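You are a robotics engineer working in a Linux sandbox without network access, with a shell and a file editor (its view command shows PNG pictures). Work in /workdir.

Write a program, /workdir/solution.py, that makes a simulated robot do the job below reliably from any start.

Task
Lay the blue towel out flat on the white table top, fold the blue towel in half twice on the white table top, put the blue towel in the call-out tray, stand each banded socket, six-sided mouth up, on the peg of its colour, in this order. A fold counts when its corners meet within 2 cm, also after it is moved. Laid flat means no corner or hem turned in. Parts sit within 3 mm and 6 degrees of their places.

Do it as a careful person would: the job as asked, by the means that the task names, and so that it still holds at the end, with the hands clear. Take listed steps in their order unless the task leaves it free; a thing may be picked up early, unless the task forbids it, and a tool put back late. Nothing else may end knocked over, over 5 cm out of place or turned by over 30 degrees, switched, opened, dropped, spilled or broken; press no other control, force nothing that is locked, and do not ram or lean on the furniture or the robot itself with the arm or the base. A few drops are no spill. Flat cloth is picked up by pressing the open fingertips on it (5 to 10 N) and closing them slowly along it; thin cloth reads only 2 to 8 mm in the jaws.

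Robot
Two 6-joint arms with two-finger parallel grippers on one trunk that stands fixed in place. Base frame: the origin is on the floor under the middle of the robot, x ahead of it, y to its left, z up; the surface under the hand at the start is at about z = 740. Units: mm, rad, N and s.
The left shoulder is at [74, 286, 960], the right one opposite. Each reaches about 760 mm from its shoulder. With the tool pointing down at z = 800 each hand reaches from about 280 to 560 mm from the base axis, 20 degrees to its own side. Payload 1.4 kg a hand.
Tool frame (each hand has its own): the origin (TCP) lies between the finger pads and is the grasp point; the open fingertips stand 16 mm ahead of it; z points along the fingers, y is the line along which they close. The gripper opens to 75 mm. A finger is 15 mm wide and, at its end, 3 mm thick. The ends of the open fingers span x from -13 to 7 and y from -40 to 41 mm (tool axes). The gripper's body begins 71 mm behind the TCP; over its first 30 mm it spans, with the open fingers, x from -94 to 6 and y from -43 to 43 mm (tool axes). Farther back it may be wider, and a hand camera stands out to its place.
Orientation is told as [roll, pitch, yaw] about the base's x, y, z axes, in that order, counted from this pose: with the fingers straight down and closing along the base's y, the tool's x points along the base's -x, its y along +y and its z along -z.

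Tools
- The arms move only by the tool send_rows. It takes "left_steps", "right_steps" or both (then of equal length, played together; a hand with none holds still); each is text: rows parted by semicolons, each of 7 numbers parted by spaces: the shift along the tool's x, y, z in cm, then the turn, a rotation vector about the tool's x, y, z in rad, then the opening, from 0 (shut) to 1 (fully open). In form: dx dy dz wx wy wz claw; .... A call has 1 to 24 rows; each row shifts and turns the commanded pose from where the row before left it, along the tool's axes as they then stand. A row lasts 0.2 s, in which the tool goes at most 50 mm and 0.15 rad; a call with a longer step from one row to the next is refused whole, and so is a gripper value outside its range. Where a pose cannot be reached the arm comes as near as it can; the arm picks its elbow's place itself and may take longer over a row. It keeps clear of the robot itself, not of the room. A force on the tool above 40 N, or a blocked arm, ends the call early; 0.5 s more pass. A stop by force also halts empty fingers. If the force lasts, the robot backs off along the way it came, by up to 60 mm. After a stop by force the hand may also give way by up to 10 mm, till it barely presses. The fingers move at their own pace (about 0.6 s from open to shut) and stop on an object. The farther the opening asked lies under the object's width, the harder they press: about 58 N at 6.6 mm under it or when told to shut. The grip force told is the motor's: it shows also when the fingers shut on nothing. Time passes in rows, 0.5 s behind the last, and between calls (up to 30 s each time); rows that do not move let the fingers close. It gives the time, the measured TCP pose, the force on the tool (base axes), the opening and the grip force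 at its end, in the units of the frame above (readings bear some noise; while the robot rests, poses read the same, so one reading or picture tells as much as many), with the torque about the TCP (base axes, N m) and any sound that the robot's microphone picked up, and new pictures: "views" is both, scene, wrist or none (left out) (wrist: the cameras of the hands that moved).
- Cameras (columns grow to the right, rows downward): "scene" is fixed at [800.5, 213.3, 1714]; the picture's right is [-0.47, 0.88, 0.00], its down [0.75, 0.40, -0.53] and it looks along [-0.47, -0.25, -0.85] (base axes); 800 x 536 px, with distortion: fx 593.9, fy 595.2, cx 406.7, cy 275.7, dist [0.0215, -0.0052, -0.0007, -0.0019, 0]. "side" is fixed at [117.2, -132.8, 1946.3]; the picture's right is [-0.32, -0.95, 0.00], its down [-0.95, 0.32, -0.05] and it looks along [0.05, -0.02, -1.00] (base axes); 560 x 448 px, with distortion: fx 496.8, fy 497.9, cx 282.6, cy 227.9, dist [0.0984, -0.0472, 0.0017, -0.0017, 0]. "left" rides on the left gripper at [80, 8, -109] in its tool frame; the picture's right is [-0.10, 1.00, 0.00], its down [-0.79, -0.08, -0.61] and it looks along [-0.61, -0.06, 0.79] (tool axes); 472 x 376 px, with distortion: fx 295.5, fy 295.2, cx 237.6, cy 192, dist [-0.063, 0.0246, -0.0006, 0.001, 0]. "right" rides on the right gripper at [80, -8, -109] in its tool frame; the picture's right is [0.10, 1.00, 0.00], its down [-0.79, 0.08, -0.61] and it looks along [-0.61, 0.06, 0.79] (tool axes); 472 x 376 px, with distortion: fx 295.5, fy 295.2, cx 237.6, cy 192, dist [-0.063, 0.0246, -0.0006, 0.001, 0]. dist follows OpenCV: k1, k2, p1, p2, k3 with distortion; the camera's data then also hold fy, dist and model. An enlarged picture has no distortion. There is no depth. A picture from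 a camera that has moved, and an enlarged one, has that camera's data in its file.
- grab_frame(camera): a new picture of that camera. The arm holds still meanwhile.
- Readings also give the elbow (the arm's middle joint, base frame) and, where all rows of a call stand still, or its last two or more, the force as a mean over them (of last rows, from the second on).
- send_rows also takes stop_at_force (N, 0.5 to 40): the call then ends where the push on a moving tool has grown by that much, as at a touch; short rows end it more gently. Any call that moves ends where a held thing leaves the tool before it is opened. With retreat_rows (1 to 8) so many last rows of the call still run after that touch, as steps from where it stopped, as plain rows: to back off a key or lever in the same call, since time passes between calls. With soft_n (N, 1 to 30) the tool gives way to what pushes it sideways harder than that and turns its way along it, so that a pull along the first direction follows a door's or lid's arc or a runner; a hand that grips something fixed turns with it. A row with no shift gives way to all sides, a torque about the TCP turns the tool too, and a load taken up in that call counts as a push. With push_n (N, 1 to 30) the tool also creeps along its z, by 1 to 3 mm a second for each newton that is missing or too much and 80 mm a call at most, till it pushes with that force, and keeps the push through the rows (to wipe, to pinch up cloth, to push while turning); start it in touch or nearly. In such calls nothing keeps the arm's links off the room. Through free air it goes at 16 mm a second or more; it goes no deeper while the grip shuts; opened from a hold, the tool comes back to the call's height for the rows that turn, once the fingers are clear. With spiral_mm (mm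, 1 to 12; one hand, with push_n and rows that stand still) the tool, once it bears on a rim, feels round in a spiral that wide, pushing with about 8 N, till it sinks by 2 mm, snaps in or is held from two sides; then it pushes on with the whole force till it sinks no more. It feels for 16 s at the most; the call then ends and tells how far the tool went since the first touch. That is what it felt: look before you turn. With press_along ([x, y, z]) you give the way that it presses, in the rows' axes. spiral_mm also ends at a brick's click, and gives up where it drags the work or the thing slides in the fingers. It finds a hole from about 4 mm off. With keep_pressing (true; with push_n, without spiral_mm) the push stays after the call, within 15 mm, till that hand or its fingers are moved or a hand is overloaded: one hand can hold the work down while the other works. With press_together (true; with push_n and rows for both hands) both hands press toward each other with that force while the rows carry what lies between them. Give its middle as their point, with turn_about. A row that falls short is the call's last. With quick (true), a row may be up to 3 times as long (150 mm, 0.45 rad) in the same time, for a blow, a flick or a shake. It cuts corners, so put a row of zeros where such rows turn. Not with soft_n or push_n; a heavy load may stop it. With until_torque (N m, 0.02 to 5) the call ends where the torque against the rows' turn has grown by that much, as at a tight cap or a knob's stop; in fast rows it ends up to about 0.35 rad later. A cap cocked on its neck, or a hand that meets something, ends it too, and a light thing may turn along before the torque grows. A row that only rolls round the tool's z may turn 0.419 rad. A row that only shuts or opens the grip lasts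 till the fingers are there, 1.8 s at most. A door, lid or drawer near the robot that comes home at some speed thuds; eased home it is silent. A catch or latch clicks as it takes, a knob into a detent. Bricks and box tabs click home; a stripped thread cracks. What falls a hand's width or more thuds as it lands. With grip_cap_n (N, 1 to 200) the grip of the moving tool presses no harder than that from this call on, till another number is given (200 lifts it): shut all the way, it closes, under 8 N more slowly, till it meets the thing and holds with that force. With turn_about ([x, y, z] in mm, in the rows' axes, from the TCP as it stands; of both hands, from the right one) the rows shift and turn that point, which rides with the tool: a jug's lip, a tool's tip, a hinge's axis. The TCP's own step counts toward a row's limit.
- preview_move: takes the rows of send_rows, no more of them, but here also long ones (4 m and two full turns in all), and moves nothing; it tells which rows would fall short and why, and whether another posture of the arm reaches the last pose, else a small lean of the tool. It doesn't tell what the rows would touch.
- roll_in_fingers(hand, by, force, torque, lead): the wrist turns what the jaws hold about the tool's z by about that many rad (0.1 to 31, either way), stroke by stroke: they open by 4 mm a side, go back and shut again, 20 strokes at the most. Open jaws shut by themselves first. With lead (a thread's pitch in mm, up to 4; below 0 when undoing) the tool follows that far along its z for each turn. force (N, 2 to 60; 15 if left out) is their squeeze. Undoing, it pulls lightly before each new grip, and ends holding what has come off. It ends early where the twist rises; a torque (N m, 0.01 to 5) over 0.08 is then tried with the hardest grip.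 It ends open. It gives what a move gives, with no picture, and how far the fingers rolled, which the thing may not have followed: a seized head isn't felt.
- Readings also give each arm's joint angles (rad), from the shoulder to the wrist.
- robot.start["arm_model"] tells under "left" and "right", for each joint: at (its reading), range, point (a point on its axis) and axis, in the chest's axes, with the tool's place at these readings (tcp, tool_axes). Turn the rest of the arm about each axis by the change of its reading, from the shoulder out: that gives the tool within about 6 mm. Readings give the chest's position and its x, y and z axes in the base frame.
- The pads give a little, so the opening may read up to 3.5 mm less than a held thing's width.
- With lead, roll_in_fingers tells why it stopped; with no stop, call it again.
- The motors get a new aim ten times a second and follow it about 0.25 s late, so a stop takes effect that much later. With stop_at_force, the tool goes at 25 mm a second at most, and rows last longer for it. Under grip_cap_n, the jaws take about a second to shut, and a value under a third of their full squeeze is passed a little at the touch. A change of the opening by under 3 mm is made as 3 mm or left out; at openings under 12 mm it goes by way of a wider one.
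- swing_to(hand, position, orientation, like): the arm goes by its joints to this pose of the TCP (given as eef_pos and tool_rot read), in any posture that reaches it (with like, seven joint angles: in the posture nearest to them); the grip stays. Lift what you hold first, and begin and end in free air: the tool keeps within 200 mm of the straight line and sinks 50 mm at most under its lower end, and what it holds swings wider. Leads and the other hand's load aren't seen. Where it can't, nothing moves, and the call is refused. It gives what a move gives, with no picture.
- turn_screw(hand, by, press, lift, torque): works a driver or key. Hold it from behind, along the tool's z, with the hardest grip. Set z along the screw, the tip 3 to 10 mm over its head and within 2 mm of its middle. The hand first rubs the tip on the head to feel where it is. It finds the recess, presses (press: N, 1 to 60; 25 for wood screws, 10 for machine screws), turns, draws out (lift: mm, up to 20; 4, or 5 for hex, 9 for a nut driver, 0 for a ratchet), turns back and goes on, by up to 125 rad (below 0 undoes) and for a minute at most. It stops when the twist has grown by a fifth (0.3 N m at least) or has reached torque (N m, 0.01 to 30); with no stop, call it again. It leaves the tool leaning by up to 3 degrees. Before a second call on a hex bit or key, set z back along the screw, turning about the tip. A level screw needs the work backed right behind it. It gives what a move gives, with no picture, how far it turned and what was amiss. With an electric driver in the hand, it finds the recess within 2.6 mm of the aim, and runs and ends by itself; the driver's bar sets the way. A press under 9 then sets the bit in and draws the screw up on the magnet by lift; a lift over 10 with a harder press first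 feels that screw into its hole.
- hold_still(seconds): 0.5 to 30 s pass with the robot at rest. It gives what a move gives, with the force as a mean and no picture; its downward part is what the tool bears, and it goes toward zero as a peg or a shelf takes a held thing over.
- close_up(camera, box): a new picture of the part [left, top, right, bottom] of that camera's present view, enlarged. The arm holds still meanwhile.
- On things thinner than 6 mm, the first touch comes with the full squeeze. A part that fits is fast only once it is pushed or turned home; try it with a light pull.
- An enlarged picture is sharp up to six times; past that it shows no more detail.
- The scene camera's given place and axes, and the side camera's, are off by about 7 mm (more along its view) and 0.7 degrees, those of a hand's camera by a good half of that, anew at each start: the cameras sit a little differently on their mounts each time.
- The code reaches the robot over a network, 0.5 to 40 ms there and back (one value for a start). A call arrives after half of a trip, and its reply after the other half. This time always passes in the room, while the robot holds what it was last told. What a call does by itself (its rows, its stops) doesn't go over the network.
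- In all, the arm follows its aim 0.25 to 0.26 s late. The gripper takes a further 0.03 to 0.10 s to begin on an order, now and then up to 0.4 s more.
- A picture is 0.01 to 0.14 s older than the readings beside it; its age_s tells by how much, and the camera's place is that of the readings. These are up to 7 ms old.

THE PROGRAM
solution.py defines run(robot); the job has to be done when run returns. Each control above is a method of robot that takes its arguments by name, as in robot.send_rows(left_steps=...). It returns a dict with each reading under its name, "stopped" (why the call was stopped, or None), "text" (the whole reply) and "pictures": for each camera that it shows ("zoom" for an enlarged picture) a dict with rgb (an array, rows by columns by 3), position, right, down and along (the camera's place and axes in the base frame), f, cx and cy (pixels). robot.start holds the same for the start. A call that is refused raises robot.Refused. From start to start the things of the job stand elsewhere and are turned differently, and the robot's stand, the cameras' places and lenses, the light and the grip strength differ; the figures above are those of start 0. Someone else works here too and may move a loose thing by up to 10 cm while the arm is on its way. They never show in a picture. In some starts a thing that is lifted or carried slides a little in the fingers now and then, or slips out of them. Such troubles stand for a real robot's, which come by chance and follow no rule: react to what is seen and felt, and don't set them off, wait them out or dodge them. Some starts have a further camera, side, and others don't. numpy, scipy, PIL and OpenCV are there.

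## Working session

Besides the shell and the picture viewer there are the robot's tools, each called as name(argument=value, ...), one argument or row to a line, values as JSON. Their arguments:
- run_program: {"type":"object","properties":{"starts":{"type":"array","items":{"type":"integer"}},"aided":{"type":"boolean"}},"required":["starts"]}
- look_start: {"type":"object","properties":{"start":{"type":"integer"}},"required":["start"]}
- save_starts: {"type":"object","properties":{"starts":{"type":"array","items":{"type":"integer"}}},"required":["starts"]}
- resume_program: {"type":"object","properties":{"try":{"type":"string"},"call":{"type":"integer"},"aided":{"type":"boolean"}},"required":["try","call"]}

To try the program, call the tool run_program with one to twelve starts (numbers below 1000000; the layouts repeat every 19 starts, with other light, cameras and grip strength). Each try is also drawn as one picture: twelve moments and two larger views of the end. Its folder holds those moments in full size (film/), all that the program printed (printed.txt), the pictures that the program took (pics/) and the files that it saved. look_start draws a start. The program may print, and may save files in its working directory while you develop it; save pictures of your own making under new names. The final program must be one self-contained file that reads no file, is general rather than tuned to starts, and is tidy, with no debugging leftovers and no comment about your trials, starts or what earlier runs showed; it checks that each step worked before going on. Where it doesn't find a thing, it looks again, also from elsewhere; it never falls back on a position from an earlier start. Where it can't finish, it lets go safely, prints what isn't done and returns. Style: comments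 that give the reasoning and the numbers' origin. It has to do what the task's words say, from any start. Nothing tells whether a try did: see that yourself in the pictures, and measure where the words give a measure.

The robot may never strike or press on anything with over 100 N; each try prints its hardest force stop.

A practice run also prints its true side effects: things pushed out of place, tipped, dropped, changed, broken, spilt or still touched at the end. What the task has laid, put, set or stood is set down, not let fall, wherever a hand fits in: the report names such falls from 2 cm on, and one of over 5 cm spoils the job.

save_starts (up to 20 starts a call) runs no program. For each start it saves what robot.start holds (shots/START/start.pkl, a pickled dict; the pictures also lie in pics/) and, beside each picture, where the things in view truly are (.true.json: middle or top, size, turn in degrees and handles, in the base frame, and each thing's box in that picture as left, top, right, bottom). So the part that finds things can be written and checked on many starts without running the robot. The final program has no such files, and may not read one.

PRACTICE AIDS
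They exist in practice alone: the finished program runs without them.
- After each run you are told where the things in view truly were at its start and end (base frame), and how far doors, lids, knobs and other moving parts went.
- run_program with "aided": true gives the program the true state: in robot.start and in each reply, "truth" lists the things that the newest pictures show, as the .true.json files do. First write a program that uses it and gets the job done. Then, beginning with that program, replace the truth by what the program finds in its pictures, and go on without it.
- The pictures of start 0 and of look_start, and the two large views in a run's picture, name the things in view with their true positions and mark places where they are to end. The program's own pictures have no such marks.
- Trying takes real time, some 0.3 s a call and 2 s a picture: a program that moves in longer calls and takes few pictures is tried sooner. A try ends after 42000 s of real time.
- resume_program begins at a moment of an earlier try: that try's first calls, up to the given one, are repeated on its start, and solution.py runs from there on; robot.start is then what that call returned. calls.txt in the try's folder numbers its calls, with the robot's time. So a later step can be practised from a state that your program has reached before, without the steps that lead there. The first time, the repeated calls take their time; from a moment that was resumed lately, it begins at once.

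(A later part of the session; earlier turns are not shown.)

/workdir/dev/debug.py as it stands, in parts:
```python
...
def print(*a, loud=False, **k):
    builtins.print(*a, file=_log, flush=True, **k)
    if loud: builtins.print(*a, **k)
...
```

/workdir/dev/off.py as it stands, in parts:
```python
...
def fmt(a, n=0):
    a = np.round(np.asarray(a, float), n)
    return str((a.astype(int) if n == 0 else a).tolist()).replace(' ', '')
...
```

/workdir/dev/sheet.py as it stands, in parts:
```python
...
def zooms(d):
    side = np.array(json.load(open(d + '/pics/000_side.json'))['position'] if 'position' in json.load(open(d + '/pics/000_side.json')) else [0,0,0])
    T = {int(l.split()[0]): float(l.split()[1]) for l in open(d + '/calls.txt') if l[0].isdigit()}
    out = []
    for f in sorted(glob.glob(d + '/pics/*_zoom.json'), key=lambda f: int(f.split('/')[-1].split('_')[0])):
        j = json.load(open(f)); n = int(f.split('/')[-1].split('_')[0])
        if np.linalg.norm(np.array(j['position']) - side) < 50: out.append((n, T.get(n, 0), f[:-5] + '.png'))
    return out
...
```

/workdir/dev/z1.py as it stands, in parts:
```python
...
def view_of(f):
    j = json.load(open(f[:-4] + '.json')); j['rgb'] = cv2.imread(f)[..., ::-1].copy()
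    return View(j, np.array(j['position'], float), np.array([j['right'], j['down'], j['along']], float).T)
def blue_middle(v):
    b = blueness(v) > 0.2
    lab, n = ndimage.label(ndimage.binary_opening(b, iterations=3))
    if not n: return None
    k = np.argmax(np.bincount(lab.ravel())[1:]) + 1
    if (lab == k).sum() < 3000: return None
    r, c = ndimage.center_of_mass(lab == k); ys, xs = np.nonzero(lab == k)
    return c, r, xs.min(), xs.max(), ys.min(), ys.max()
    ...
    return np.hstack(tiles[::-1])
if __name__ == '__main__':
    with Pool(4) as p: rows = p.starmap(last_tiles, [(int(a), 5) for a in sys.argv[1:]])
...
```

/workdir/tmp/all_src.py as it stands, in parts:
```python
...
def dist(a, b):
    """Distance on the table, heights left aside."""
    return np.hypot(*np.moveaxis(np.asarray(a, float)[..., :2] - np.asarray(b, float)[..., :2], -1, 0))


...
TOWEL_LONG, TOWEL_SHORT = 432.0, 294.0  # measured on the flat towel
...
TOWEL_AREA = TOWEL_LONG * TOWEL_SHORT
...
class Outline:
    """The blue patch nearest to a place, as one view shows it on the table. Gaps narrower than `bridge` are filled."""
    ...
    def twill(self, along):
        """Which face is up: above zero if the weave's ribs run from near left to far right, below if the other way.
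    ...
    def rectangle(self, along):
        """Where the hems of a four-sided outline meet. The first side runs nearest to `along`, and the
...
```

View /workdir/tmp/a.png

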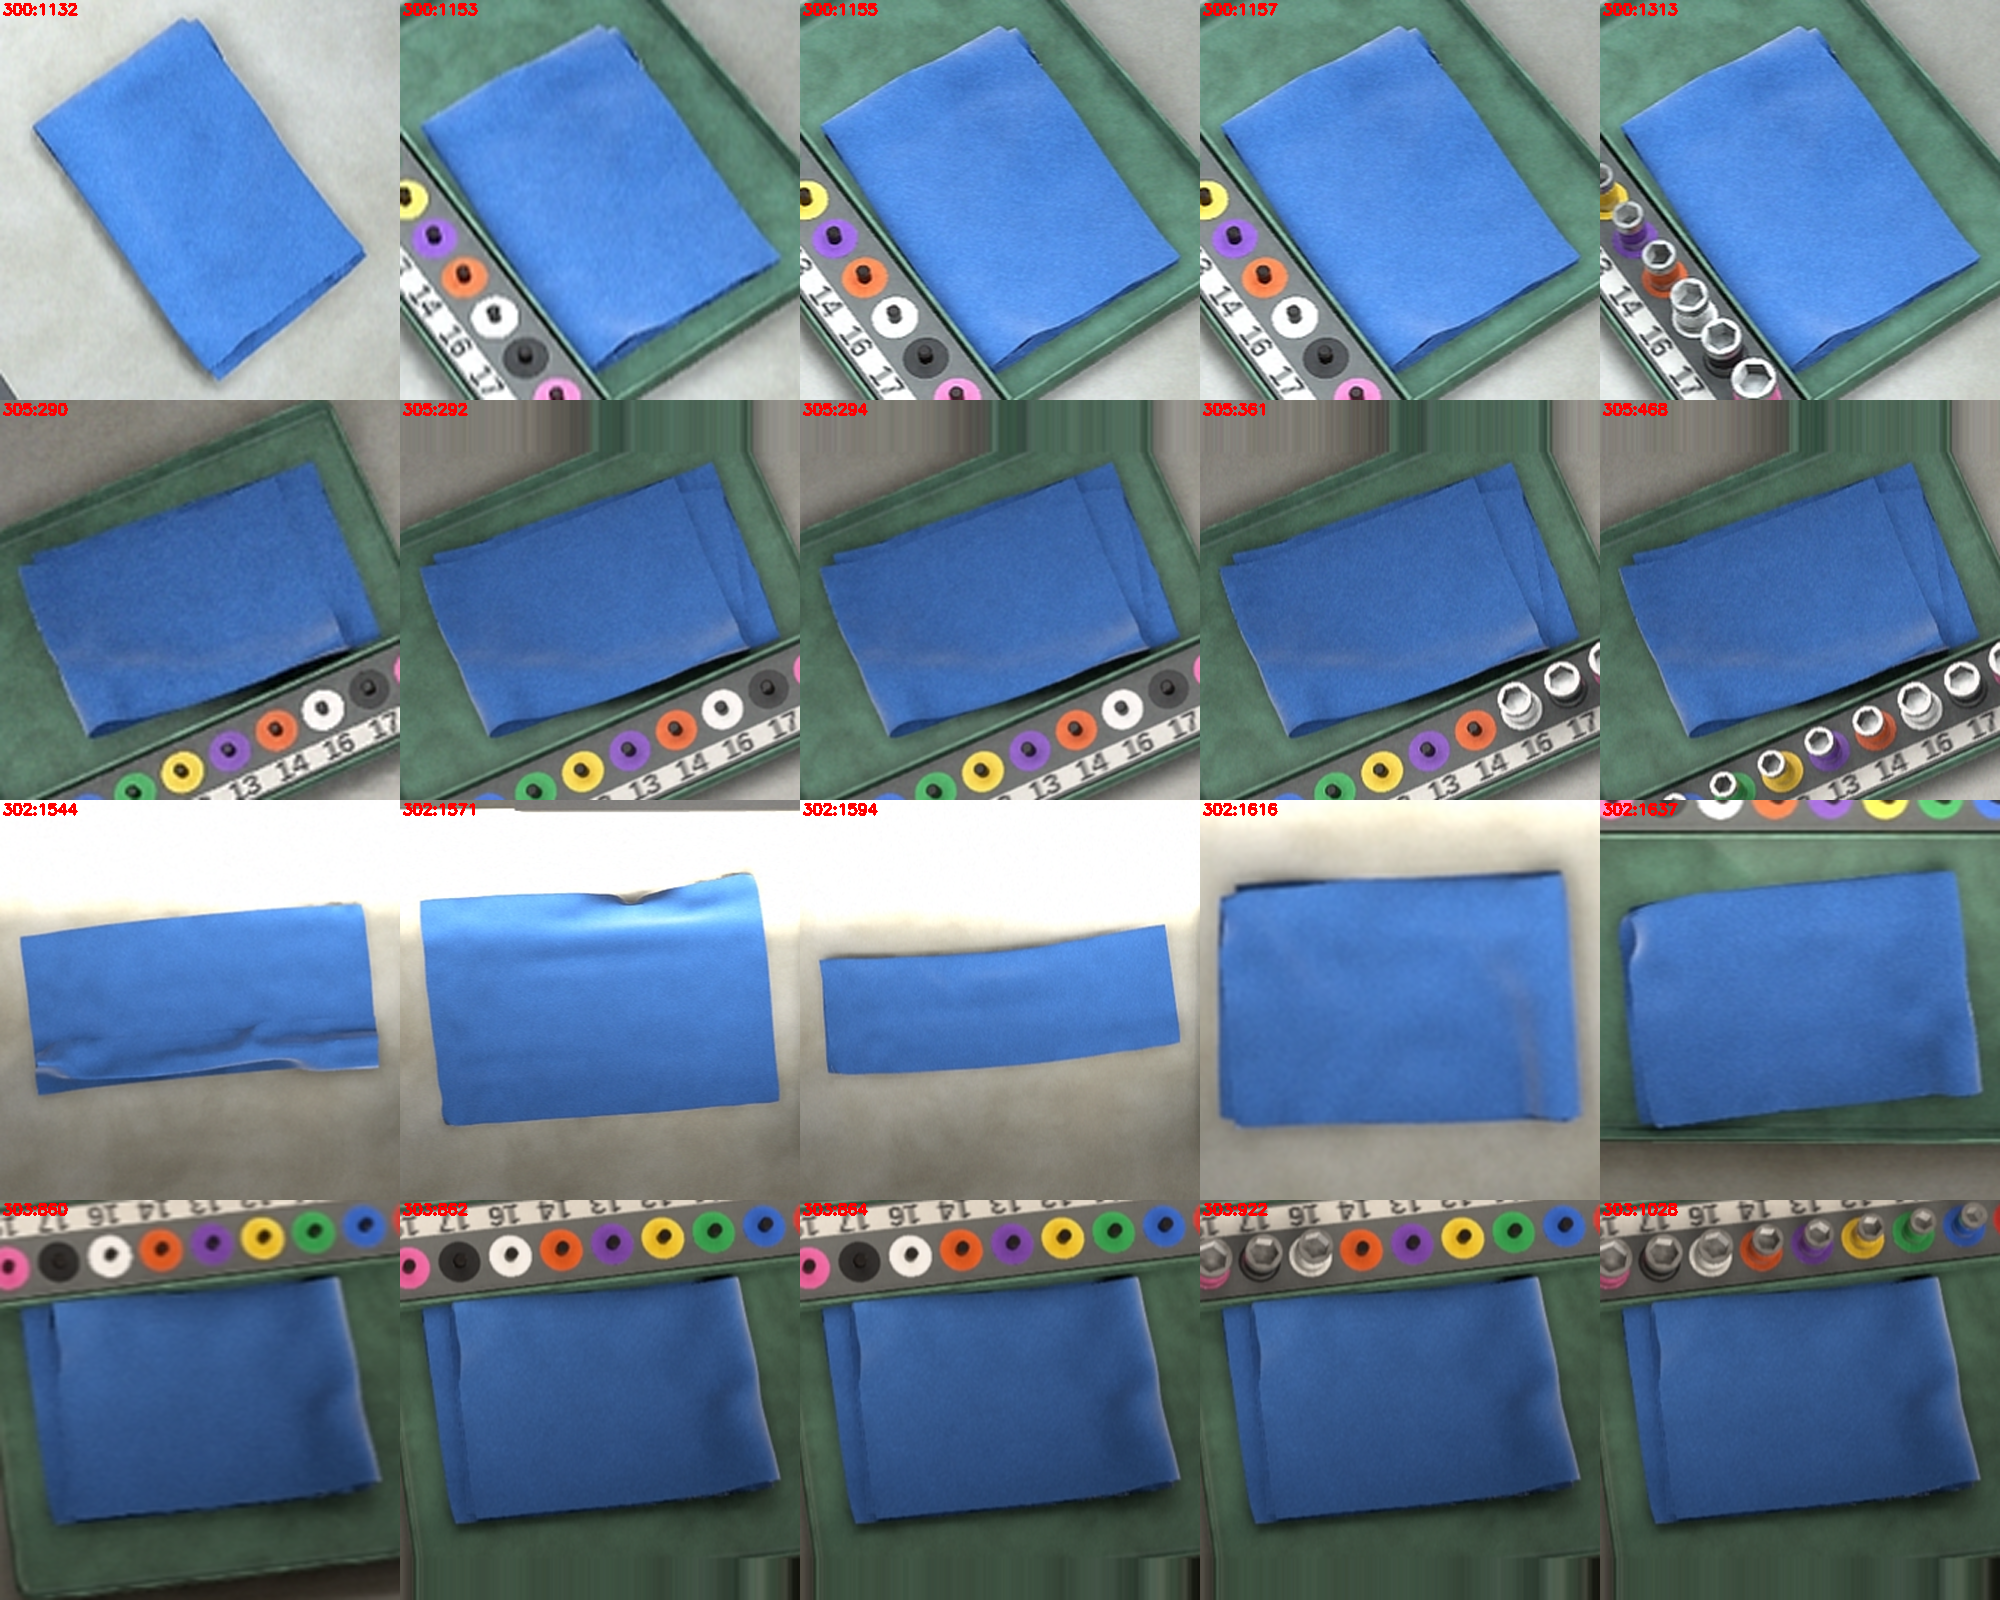

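```bash
cd /workdir/dev; cat > z2.py <<'EOF'
from z1 import *
def tile(s, n, size=400):
    f = '/workdir/runs/159_start%d/pics/%03d_zoom.png' % (s, n)
    v = view_of(f); m = blue_middle(v); im = cv2.imread(f)
    h = int(max(m[3] - m[2], m[5] - m[4]) * 0.54); cx, cy = (m[2] + m[3]) / 2, (m[4] + m[5]) / 2
    im = cv2.resize(cv2.getRectSubPix(im, (2 * h, 2 * h), (cx, cy)), (size, size), interpolation=cv2.INTER_CUBIC)
    cv2.putText(im, '%d:%d' % (s, n), (2, 14), 0, 0.5, (0, 0, 255), 2); return im
if __name__ == '__main__':
    cols, size = int(sys.argv[1]), int(sys.argv[2])
    with Pool(4) as p: tiles = p.starmap(tile, [(*map(int, a.split(':')), size) for a in sys.argv[3:]])
    while len(tiles) % cols: tiles.append(np.zeros_like(tiles[0]))
    cv2.imwrite('/workdir/tmp/a.png', np.vstack([np.hstack(tiles[i:i + cols]) for i in range(0, len(tiles), cols)]))
EOF
A=$(python3 -c "
from sheet import *
a=[n for n,t,f in zooms('/workdir/runs/159_start300') if n<=1132][-4:]; b=[n for n,t,f in zooms('/workdir/runs/159_start305') if n<290][-4:]
print(*['300:%d'%n for n in a], *['300:%d'%(n-1) for n in a], *['305:%d'%n for n in b], *['305:%d'%(n-1) for n in b])"); python3 z2.py 4 450 $A; nproc; grep -n "def look_at" -A22 ../src/30_rig.py
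```

```text
2
231:    def look_at(self, name, points):
232-        """An enlarged picture that just holds the points, as far as the camera covers them."""
233-        self.steady(name)
234-        whole = self.outlook(name)
235-        uv = np.clip(whole.pixels(points).reshape(-1, 2), 0, whole.size)
236-        share = np.clip((np.ptp(uv, axis=0) / whole.size).max(), 1 / 6, 1)  # sharp up to six times (task)
237-        half = share * whole.size / 2
238-        middle = np.clip((uv.min(0) + uv.max(0)) / 2, half, whole.size - half)
239-        box = [int(v) for v in np.r_[middle - half, middle + half]]
240-        picture = self.call('close_up', camera=name, box=box)['pictures']['zoom']
241-        return View(picture, *self.camera_pose(name))
242-
243-    def parked(self, hand):
244-        """Swung out and back, an arm hides nothing of the table, not even from a camera over the robot's back."""
245-        yaw = 2.1 if hand == 'left' else -2.1
246-        return at_height(SHOULDER[hand] + 315 * toward(yaw), 940), aim(yaw)
247-
248-    def park(self, hands=HANDS):
249-        """Parks the hands together, one by one if they stop each other, and by their joints if an arm has got stuck."""
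250-        def away(group):
251-            return [hand for hand in group if np.linalg.norm(self.tip(hand) - self.parked(hand)[0]) > 30]
252-
253-        for group in [hands] + [[hand] for hand in hands] * 2:
multiprocessing.pool.RemoteTraceback: 
"""
Traceback (most recent call last):
  File "/workdir/dev/z2.py", line 5, in tile
    h = int(max(m[3] - m[2], m[5] - m[4]) * 0.54); cx, cy = (m[2] + m[3]) / 2, (m[4] + m[5]) / 2
                ~^^^
TypeError: 'NoneType' object is not subscriptable
"""

The above exception was the direct cause of the following exception:

Traceback (most recent call last):
  File "/workdir/dev/z2.py", line 10, in <module>
    with Pool(4) as p: tiles = p.starmap(tile, [(*map(int, a.split(':')), size) for a in sys.argv[3:]])
                               ~~~~~~~~~^^^^^^^^^^^^^^^^^^^^^^^^^^^^^^^^^^^^^^^^^^^^^^^^^^^^^^^^^^^^^^^
TypeError: 'NoneType' object is not subscriptable
```

View /workdir/tmp/a.png

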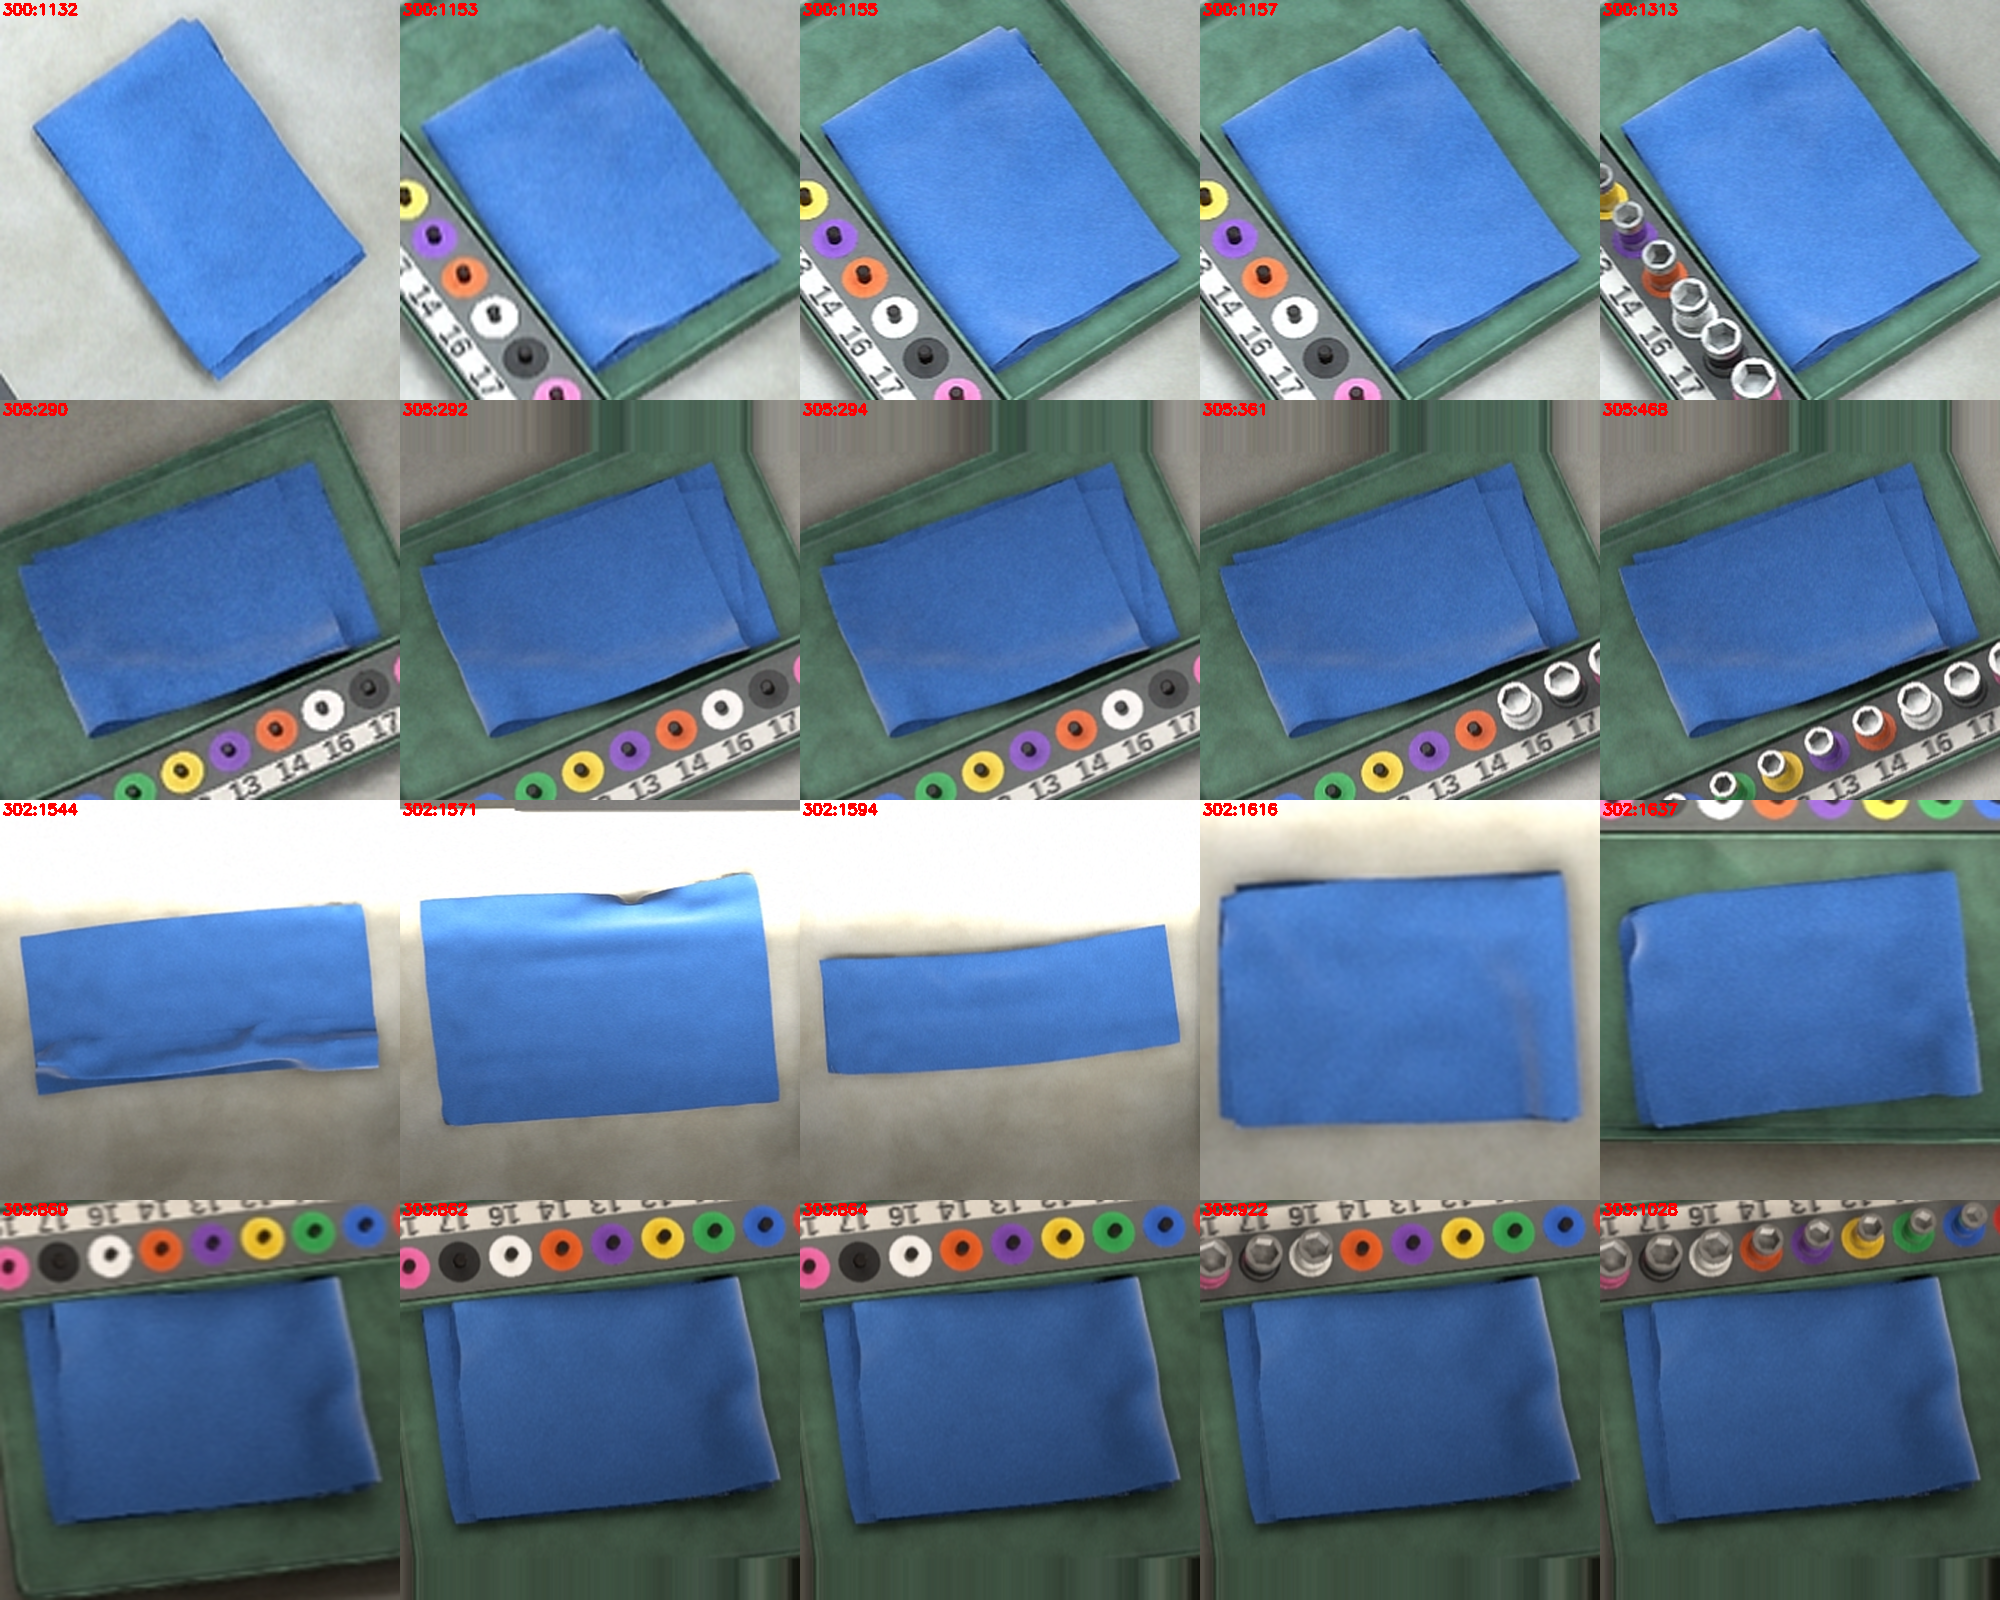

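```bash
cd /workdir/dev; sed -i 's/im = cv2.imread(f)$/im = cv2.imread(f)\n    if m is None: return np.zeros((size, size, 3), np.uint8)/; s/Pool(4)/Pool(2)/' z2.py
A=$(python3 -c "
from sheet import *
a=[n for n,t,f in zooms('/workdir/runs/159_start300') if n<=1132][-5:-1]; b=[n for n,t,f in zooms('/workdir/runs/159_start305') if n<290][-5:-1]
print(*['300:%d'%n for n in a], *['300:%d'%(n-1) for n in a], *['305:%d'%n for n in b], *['305:%d'%(n-1) for n in b])"); python3 z2.py 4 450 $A
```

```text
(no output)
```

View /workdir/tmp/a.png

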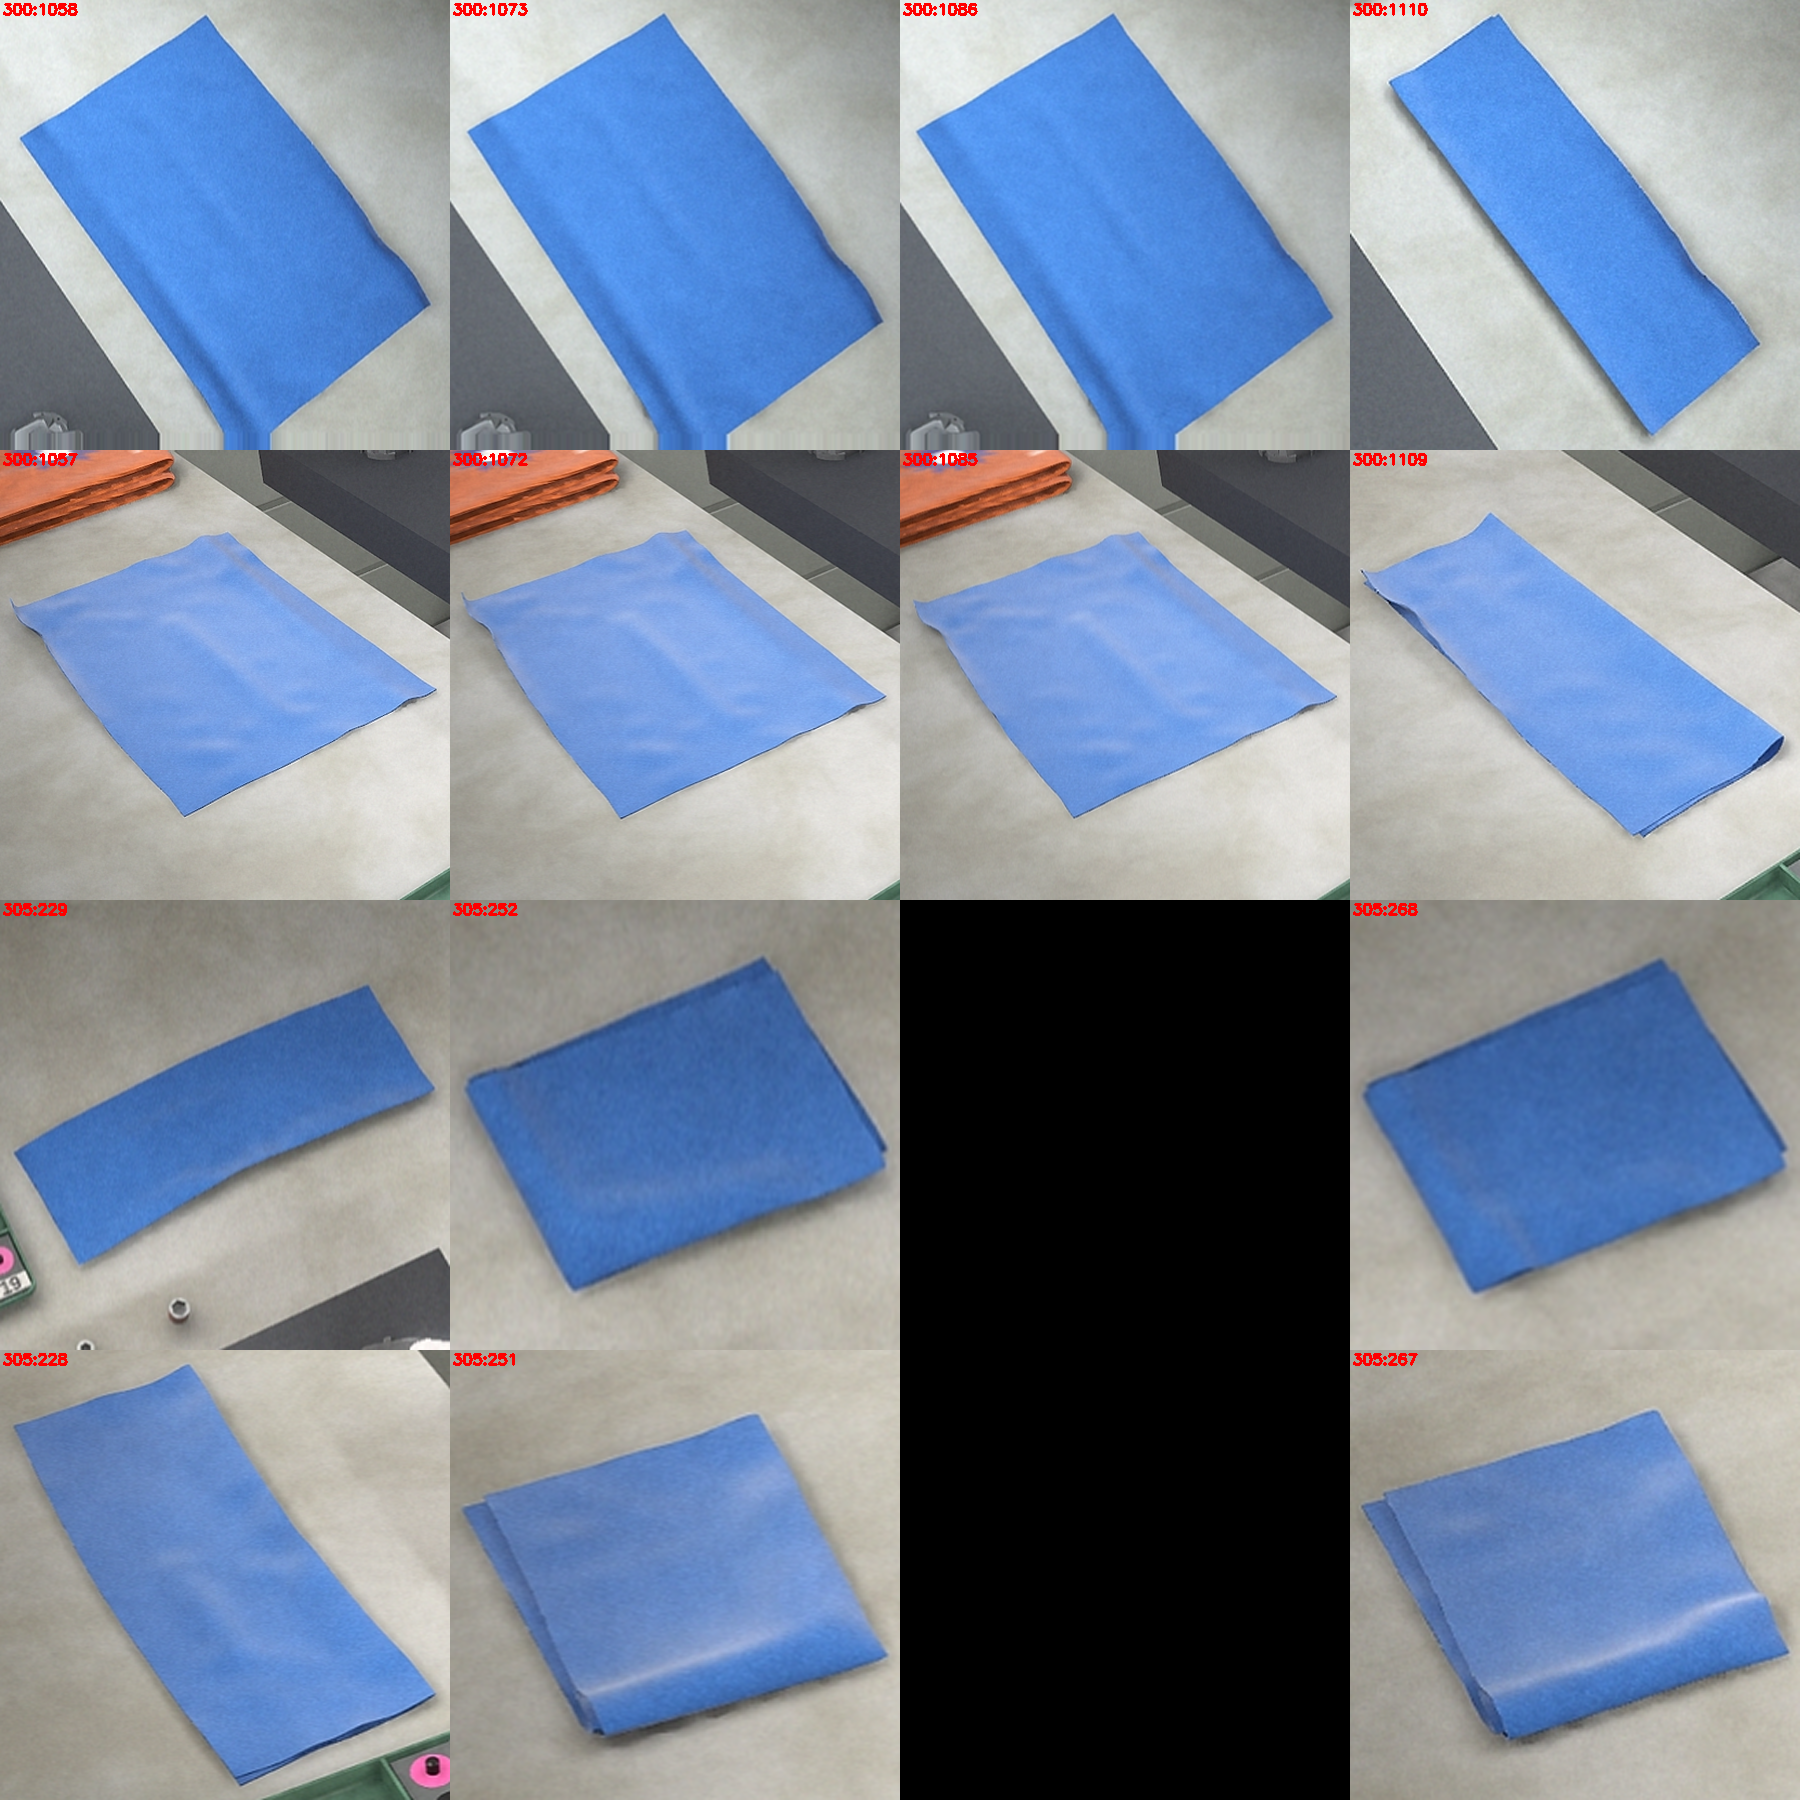

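```bash
cd /workdir/dev; cat > z3.py <<'EOF'
from z1 import *
cv2.setNumThreads(1)
side = np.array([0, -1., 0])
def outline_of(f, half=330):
    v = view_of(f); small = v.rgb[::4, ::4].astype(float); b = (small[..., 2] > 1.5 * small[..., 0]) & (small[..., 2] > 1.2 * small[..., 1]) & (small[..., 2] > 50)
    if b.sum() < 200: return None
    r, c = np.median(np.argwhere(b), 0) * 4
    d = v.R @ np.r_[(np.array([c, r]) - v.centre) / v.focal, 1]; mid = v.p + d * (742 - v.p[2]) / d[2]
    o = Outline(v, mid, half, lambda p: np.zeros(p.shape[:-1], bool))
    return o if o.found else None
def one(s):
    out = []
    for n, t, f in zooms('/workdir/runs/159_start%d' % s)[6:]:
        o = outline_of(f)
        if o is None: continue
        a = o.area / TOWEL_AREA
        if a < 0.84: out.append('%.0f' % (100 * a)); continue
        box = o.rectangle(side); sh = np.tile([TOWEL_LONG, TOWEL_SHORT], 2) - dist(box, np.roll(box, -1, 0)); bl = dist(box[:, None], o.rim).min(1)
        out.append('#%d%s(%s|%s)' % (n, 'gB'[int(o.twill(side) < 0)], fmt(sh[[1, 3]])[1:-1], fmt(bl)[1:-1]))
    return '%d: ' % s + ' '.join(out)
if __name__ == '__main__':
    with Pool(2) as p:
        for l in p.map(one, [int(a) for a in sys.argv[1:]], 1): print(l)
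EOF
time python3 z3.py 304 306 308 311 300 302 303 307 309
```

```text
304: 20 17 33 63 63 #257g(25,-2|1,17,2,3) #271g(0,-2|1,15,2,2) #287g(2,-2|1,15,2,3) 63 #343B(17,16|2,3,10,2) #356B(21,16|2,3,4,2) #370B(17,16|1,3,5,2) #384B(17,17|2,3,6,2) 64 #436g(29,-1|0,13,3,3) #450g(4,-1|1,13,4,3) #465g(4,-1|1,13,3,3) 63 #520g(21,56|7,1,11,2) 59 #572g(11,-3|2,13,2,5) #585g(6,-2|2,11,2,4) #601g(2,-2|2,15,2,4) 63 35 30 61 #738B(21,24|2,3,11,2) #753B(20,30|2,2,11,3) #767B(21,16|3,3,11,3) #780B(20,19|4,1,12,2) #795B(17,19|3,1,7,2) 64 #849g(-1,18|4,15,5,2) #864g(0,-1|1,14,7,2) #879g(1,-1|2,15,7,2) 63 #933B(17,17|3,3,11,3) #946B(25,18|3,2,11,3) #959B(17,19|5,0,11,4) #974B(18,16|3,1,11,4) #990B(17,18|4,1,6,3) 54 #1041g(36,51|0,6,6,1) #1056g(35,36|3,6,7,1) #1069g(36,20|1,4,8,1) #1082g(33,23|0,4,7,0) #1096g(33,25|1,4,8,1) #1109g(32,25|0,4,5,1) #1122g(33,25|1,3,4,0) 53 57 #1198g(22,17|4,1,8,3) #1211g(17,17|4,1,3,3) #1224g(15,17|5,1,3,3) #1239g(17,15|4,2,3,3) 57 24 23 41 11 35 37 14 45 30 32 32 9 22 24 16 29 29 26
306: 15 39 46 35 29 75 76 #283g(16,1|0,7,0,2) #297g(9,3|0,14,0,3) #313g(-3,2|1,17,1,2) #328g(-3,1|0,17,1,2) 76 #382B(22,-3|1,4,9,1) #397B(0,-1|1,2,7,1) 77 #450g(55,18|1,14,4,2) 56 76 #530g(18,-1|0,4,3,1) #545g(16,1|1,3,3,2) #561g(16,2|1,3,3,2) #574g(16,2|0,3,1,2) 73 70 37 51 #713B(30,29|0,4,16,4) #728B(3,14|1,1,14,5) #743B(3,-2|1,2,15,4) #761B(3,-2|1,2,8,4) 77 #821g(52,1|1,7,3,2) #837g(29,1|0,14,3,2) #850g(-1,2|1,15,3,2) #865g(0,2|0,15,3,2) 71 #919B(24,-4|1,4,9,2) #934B(0,0|1,1,10,2) #951B(0,0|1,2,5,1) 70 #1002g(21,19|0,5,2,2) #1018g(18,26|1,3,3,1) #1033g(24,19|0,2,3,2) #1046g(17,19|0,3,3,1) 62 60 #1122g(72,23|1,6,4,6) 63 43 65 70 #1274g(29,0|1,11,3,2) #1287g(4,2|1,23,5,2) #1303g(3,2|1,18,4,2) #1318g(4,2|1,17,4,3) 69 81 58 #1421g(11,0|0,16,3,1) #1437g(-2,1|1,17,2,2) #1452g(-1,1|0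,17,2,2) 66 82 51 60 52 46 35
308: 19 20 23 30 39 66 #281g(1,-1|1,2,2,2) 52 52 47 66 #418g(10,0|1,7,4,17) #434g(2,2|1,2,5,15) #452g(2,-2|1,1,5,15) 70 #515B(-1,43|9,4,2,3) #531B(-1,10|10,3,2,3) #544B(-1,1|10,4,2,3) #560B(-1,2|5,4,2,3) 71 77 70 71 23 45 52 51 #838g(33,62|3,9,2,12) 68 70 68 70 62 30 22 36 36 60 70 #1171g(2,58|7,14,2,18) 63 61 #1249g(37,3|1,1,2,27) #1264g(33,5|1,4,2,27) #1279g(33,8|1,4,3,26) #1294g(33,9|1,4,2,26) #1309g(33,8|1,3,2,26) #1325g(34,5|1,2,2,27) 60 #1384B(5,13|12,1,3,1) #1400B(4,0|13,2,3,1) #1415B(4,1|11,1,3,1) 51 27 27 18 35 36 22
311: 19 37 38 64 69 #207g(59,2|1,1,4,3) 61 60 #287g(23,41|1,2,3,6) #300g(23,33|3,2,2,3) #314g(21,33|4,3,3,3) #328g(21,32|2,3,2,4) #344g(22,34|1,2,2,4) 53 57 82 41 19 30 42 16 22 29 33 33 35 39 62 62 69 #784g(23,2|3,4,3,16) #797g(21,4|2,5,0,16) #811g(32,2|3,1,1,16) #824g(18,2|4,4,2,16) #839g(19,3|4,4,1,9) #854g(18,4|4,4,2,9) 50 66 #932g(24,7|2,12,3,13) #945g(4,6|2,18,5,14) #959g(13,5|1,13,5,14) #972g(9,6|1,14,5,14) #1000g(10,4|1,16,5,10) 28 62 67 #1119g(0,3|1,1,4,16) #1134g(0,5|1,2,4,16) 74 #1185B(0,2|12,1,4,6) #1200B(0,3|12,1,4,8) 56 #1252g(-2,0|1,2,2,17) #1267g(-2,1|1,1,2,17) 69 #1317B(-1,-1|16,2,3,7) #1332B(-1,7|11,2,3,6) #1347B(0,5|9,2,3,7) 31 41 39 33 18 22 29 38
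300: 20 37 40 60 77 #216g(-2,-1|1,11,2,1) 51 26 28 28 29 16 23 31 38 26 32 18 25 31 25 41 66 #631g(9,41|2,13,9,2) #647g(9,35|4,6,10,1) #662g(10,36|4,7,11,1) #678g(13,35|4,7,10,2) #693g(14,40|4,6,10,2) #710g(10,40|3,6,11,2) 70 #763B(5,-3|1,19,2,1) 70 #814g(16,0|0,10,1,0) #830g(3,0|0,9,2,0) 51 26 28 28 28 27 27 34 56 69 #1043g(1,-1|1,14,5,1) #1058g(6,1|0,22,6,1) #1073g(6,1|0,26,7,0) #1086g(4,0|0,25,5,0) 51 26 27 27 27 10 26 27 25
302: 18 39 42 45 50 59 25 37 26 32 40 37 71 59 65 #541g(44,8|2,12,4,2) #554g(5,4|2,14,3,2) #569g(6,4|2,14,3,2) 68 #621B(5,7|5,3,7,2) 68 #675g(46,6|1,2,3,4) #688g(18,4|1,9,3,4) #702g(4,3|1,7,3,4) 50 49 13 22 29 47 31 34 43 38 65 #926g(7,58|6,12,6,8) #940g(9,56|6,12,6,8) #953g(4,12|1,14,5,11) #966g(5,3|1,15,5,8) #981g(6,3|1,15,6,8) 59 49 79 46 43 22 25 36 45 31 38 45 40 48 35 67 #1378B(3,0|9,1,14,6) #1409B(2,2|6,1,8,5) #1424B(2,2|6,1,7,5) 68 #1477g(44,4|1,8,4,4) #1490g(14,4|0,14,3,4) #1503g(6,4|1,16,3,4) #1518g(6,4|1,16,3,4) 69 #1571B(3,5|8,3,6,2) 50 25 27 26 26 8 8 26 19
303: 16 39 23 33 36 36 70 #237g(0,26|4,1,5,3) #253g(2,3|3,1,4,1) 51 26 26 26 26 26 52 31 69 69 #479g(-1,2|1,15,2,1) #495g(0,2|1,15,2,1) 76 #549B(-1,-1|2,2,11,2) #566B(1,-2|1,2,6,2) 70 #620g(0,0|2,15,2,1) #636g(0,0|2,16,2,2) 76 #689B(0,-2|2,2,7,2) 70 #741g(25,1|1,9,3,1) #756g(-1,1|1,6,3,1) 51 26 26 26 27 26 26 8 16 26 7 26 21
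307: 21 21 27 35 38 32 35 66 76 #352g(20,-1|1,9,4,3) #366g(35,0|1,6,3,3) #379g(19,0|1,9,4,3) #393g(18,2|1,9,3,3) #408g(19,2|1,7,3,3) 70 77 #486g(18,1|3,9,3,3) #500g(16,2|3,8,4,3) #513g(19,1|3,9,4,3) #526g(17,2|3,8,4,3) #540g(1,1|3,20,3,3) #555g(-1,0|3,15,4,4) #571g(-1,1|3,14,4,3) 71 #624B(1,4|5,5,6,3) 70 #678g(15,-2|2,8,5,5) #691g(2,-1|2,13,5,6) #707g(1,-1|2,10,5,5) #720g(3,2|2,10,4,5) 51 26 27 27 27 13 12 27 27 13 12 27 23
309: 17 26 46 33 32 44 40 58 72 70 #334g(0,2|2,4,0,6) 74 66 #416g(-1,12|1,4,1,13) #429g(-3,8|0,4,0,12) #445g(-3,8|0,4,0,6) 51 54 33 63 60 67 60 33 44 34 38 49 40 36 76 70 #896g(-3,4|7,5,5,5) #910g(1,2|4,5,4,7) 51 26 27 27 27 9 18 27 8 27 10 27 15 27 25
real	0m16.510s
user	0m29.620s
sys	0m2.355s
```

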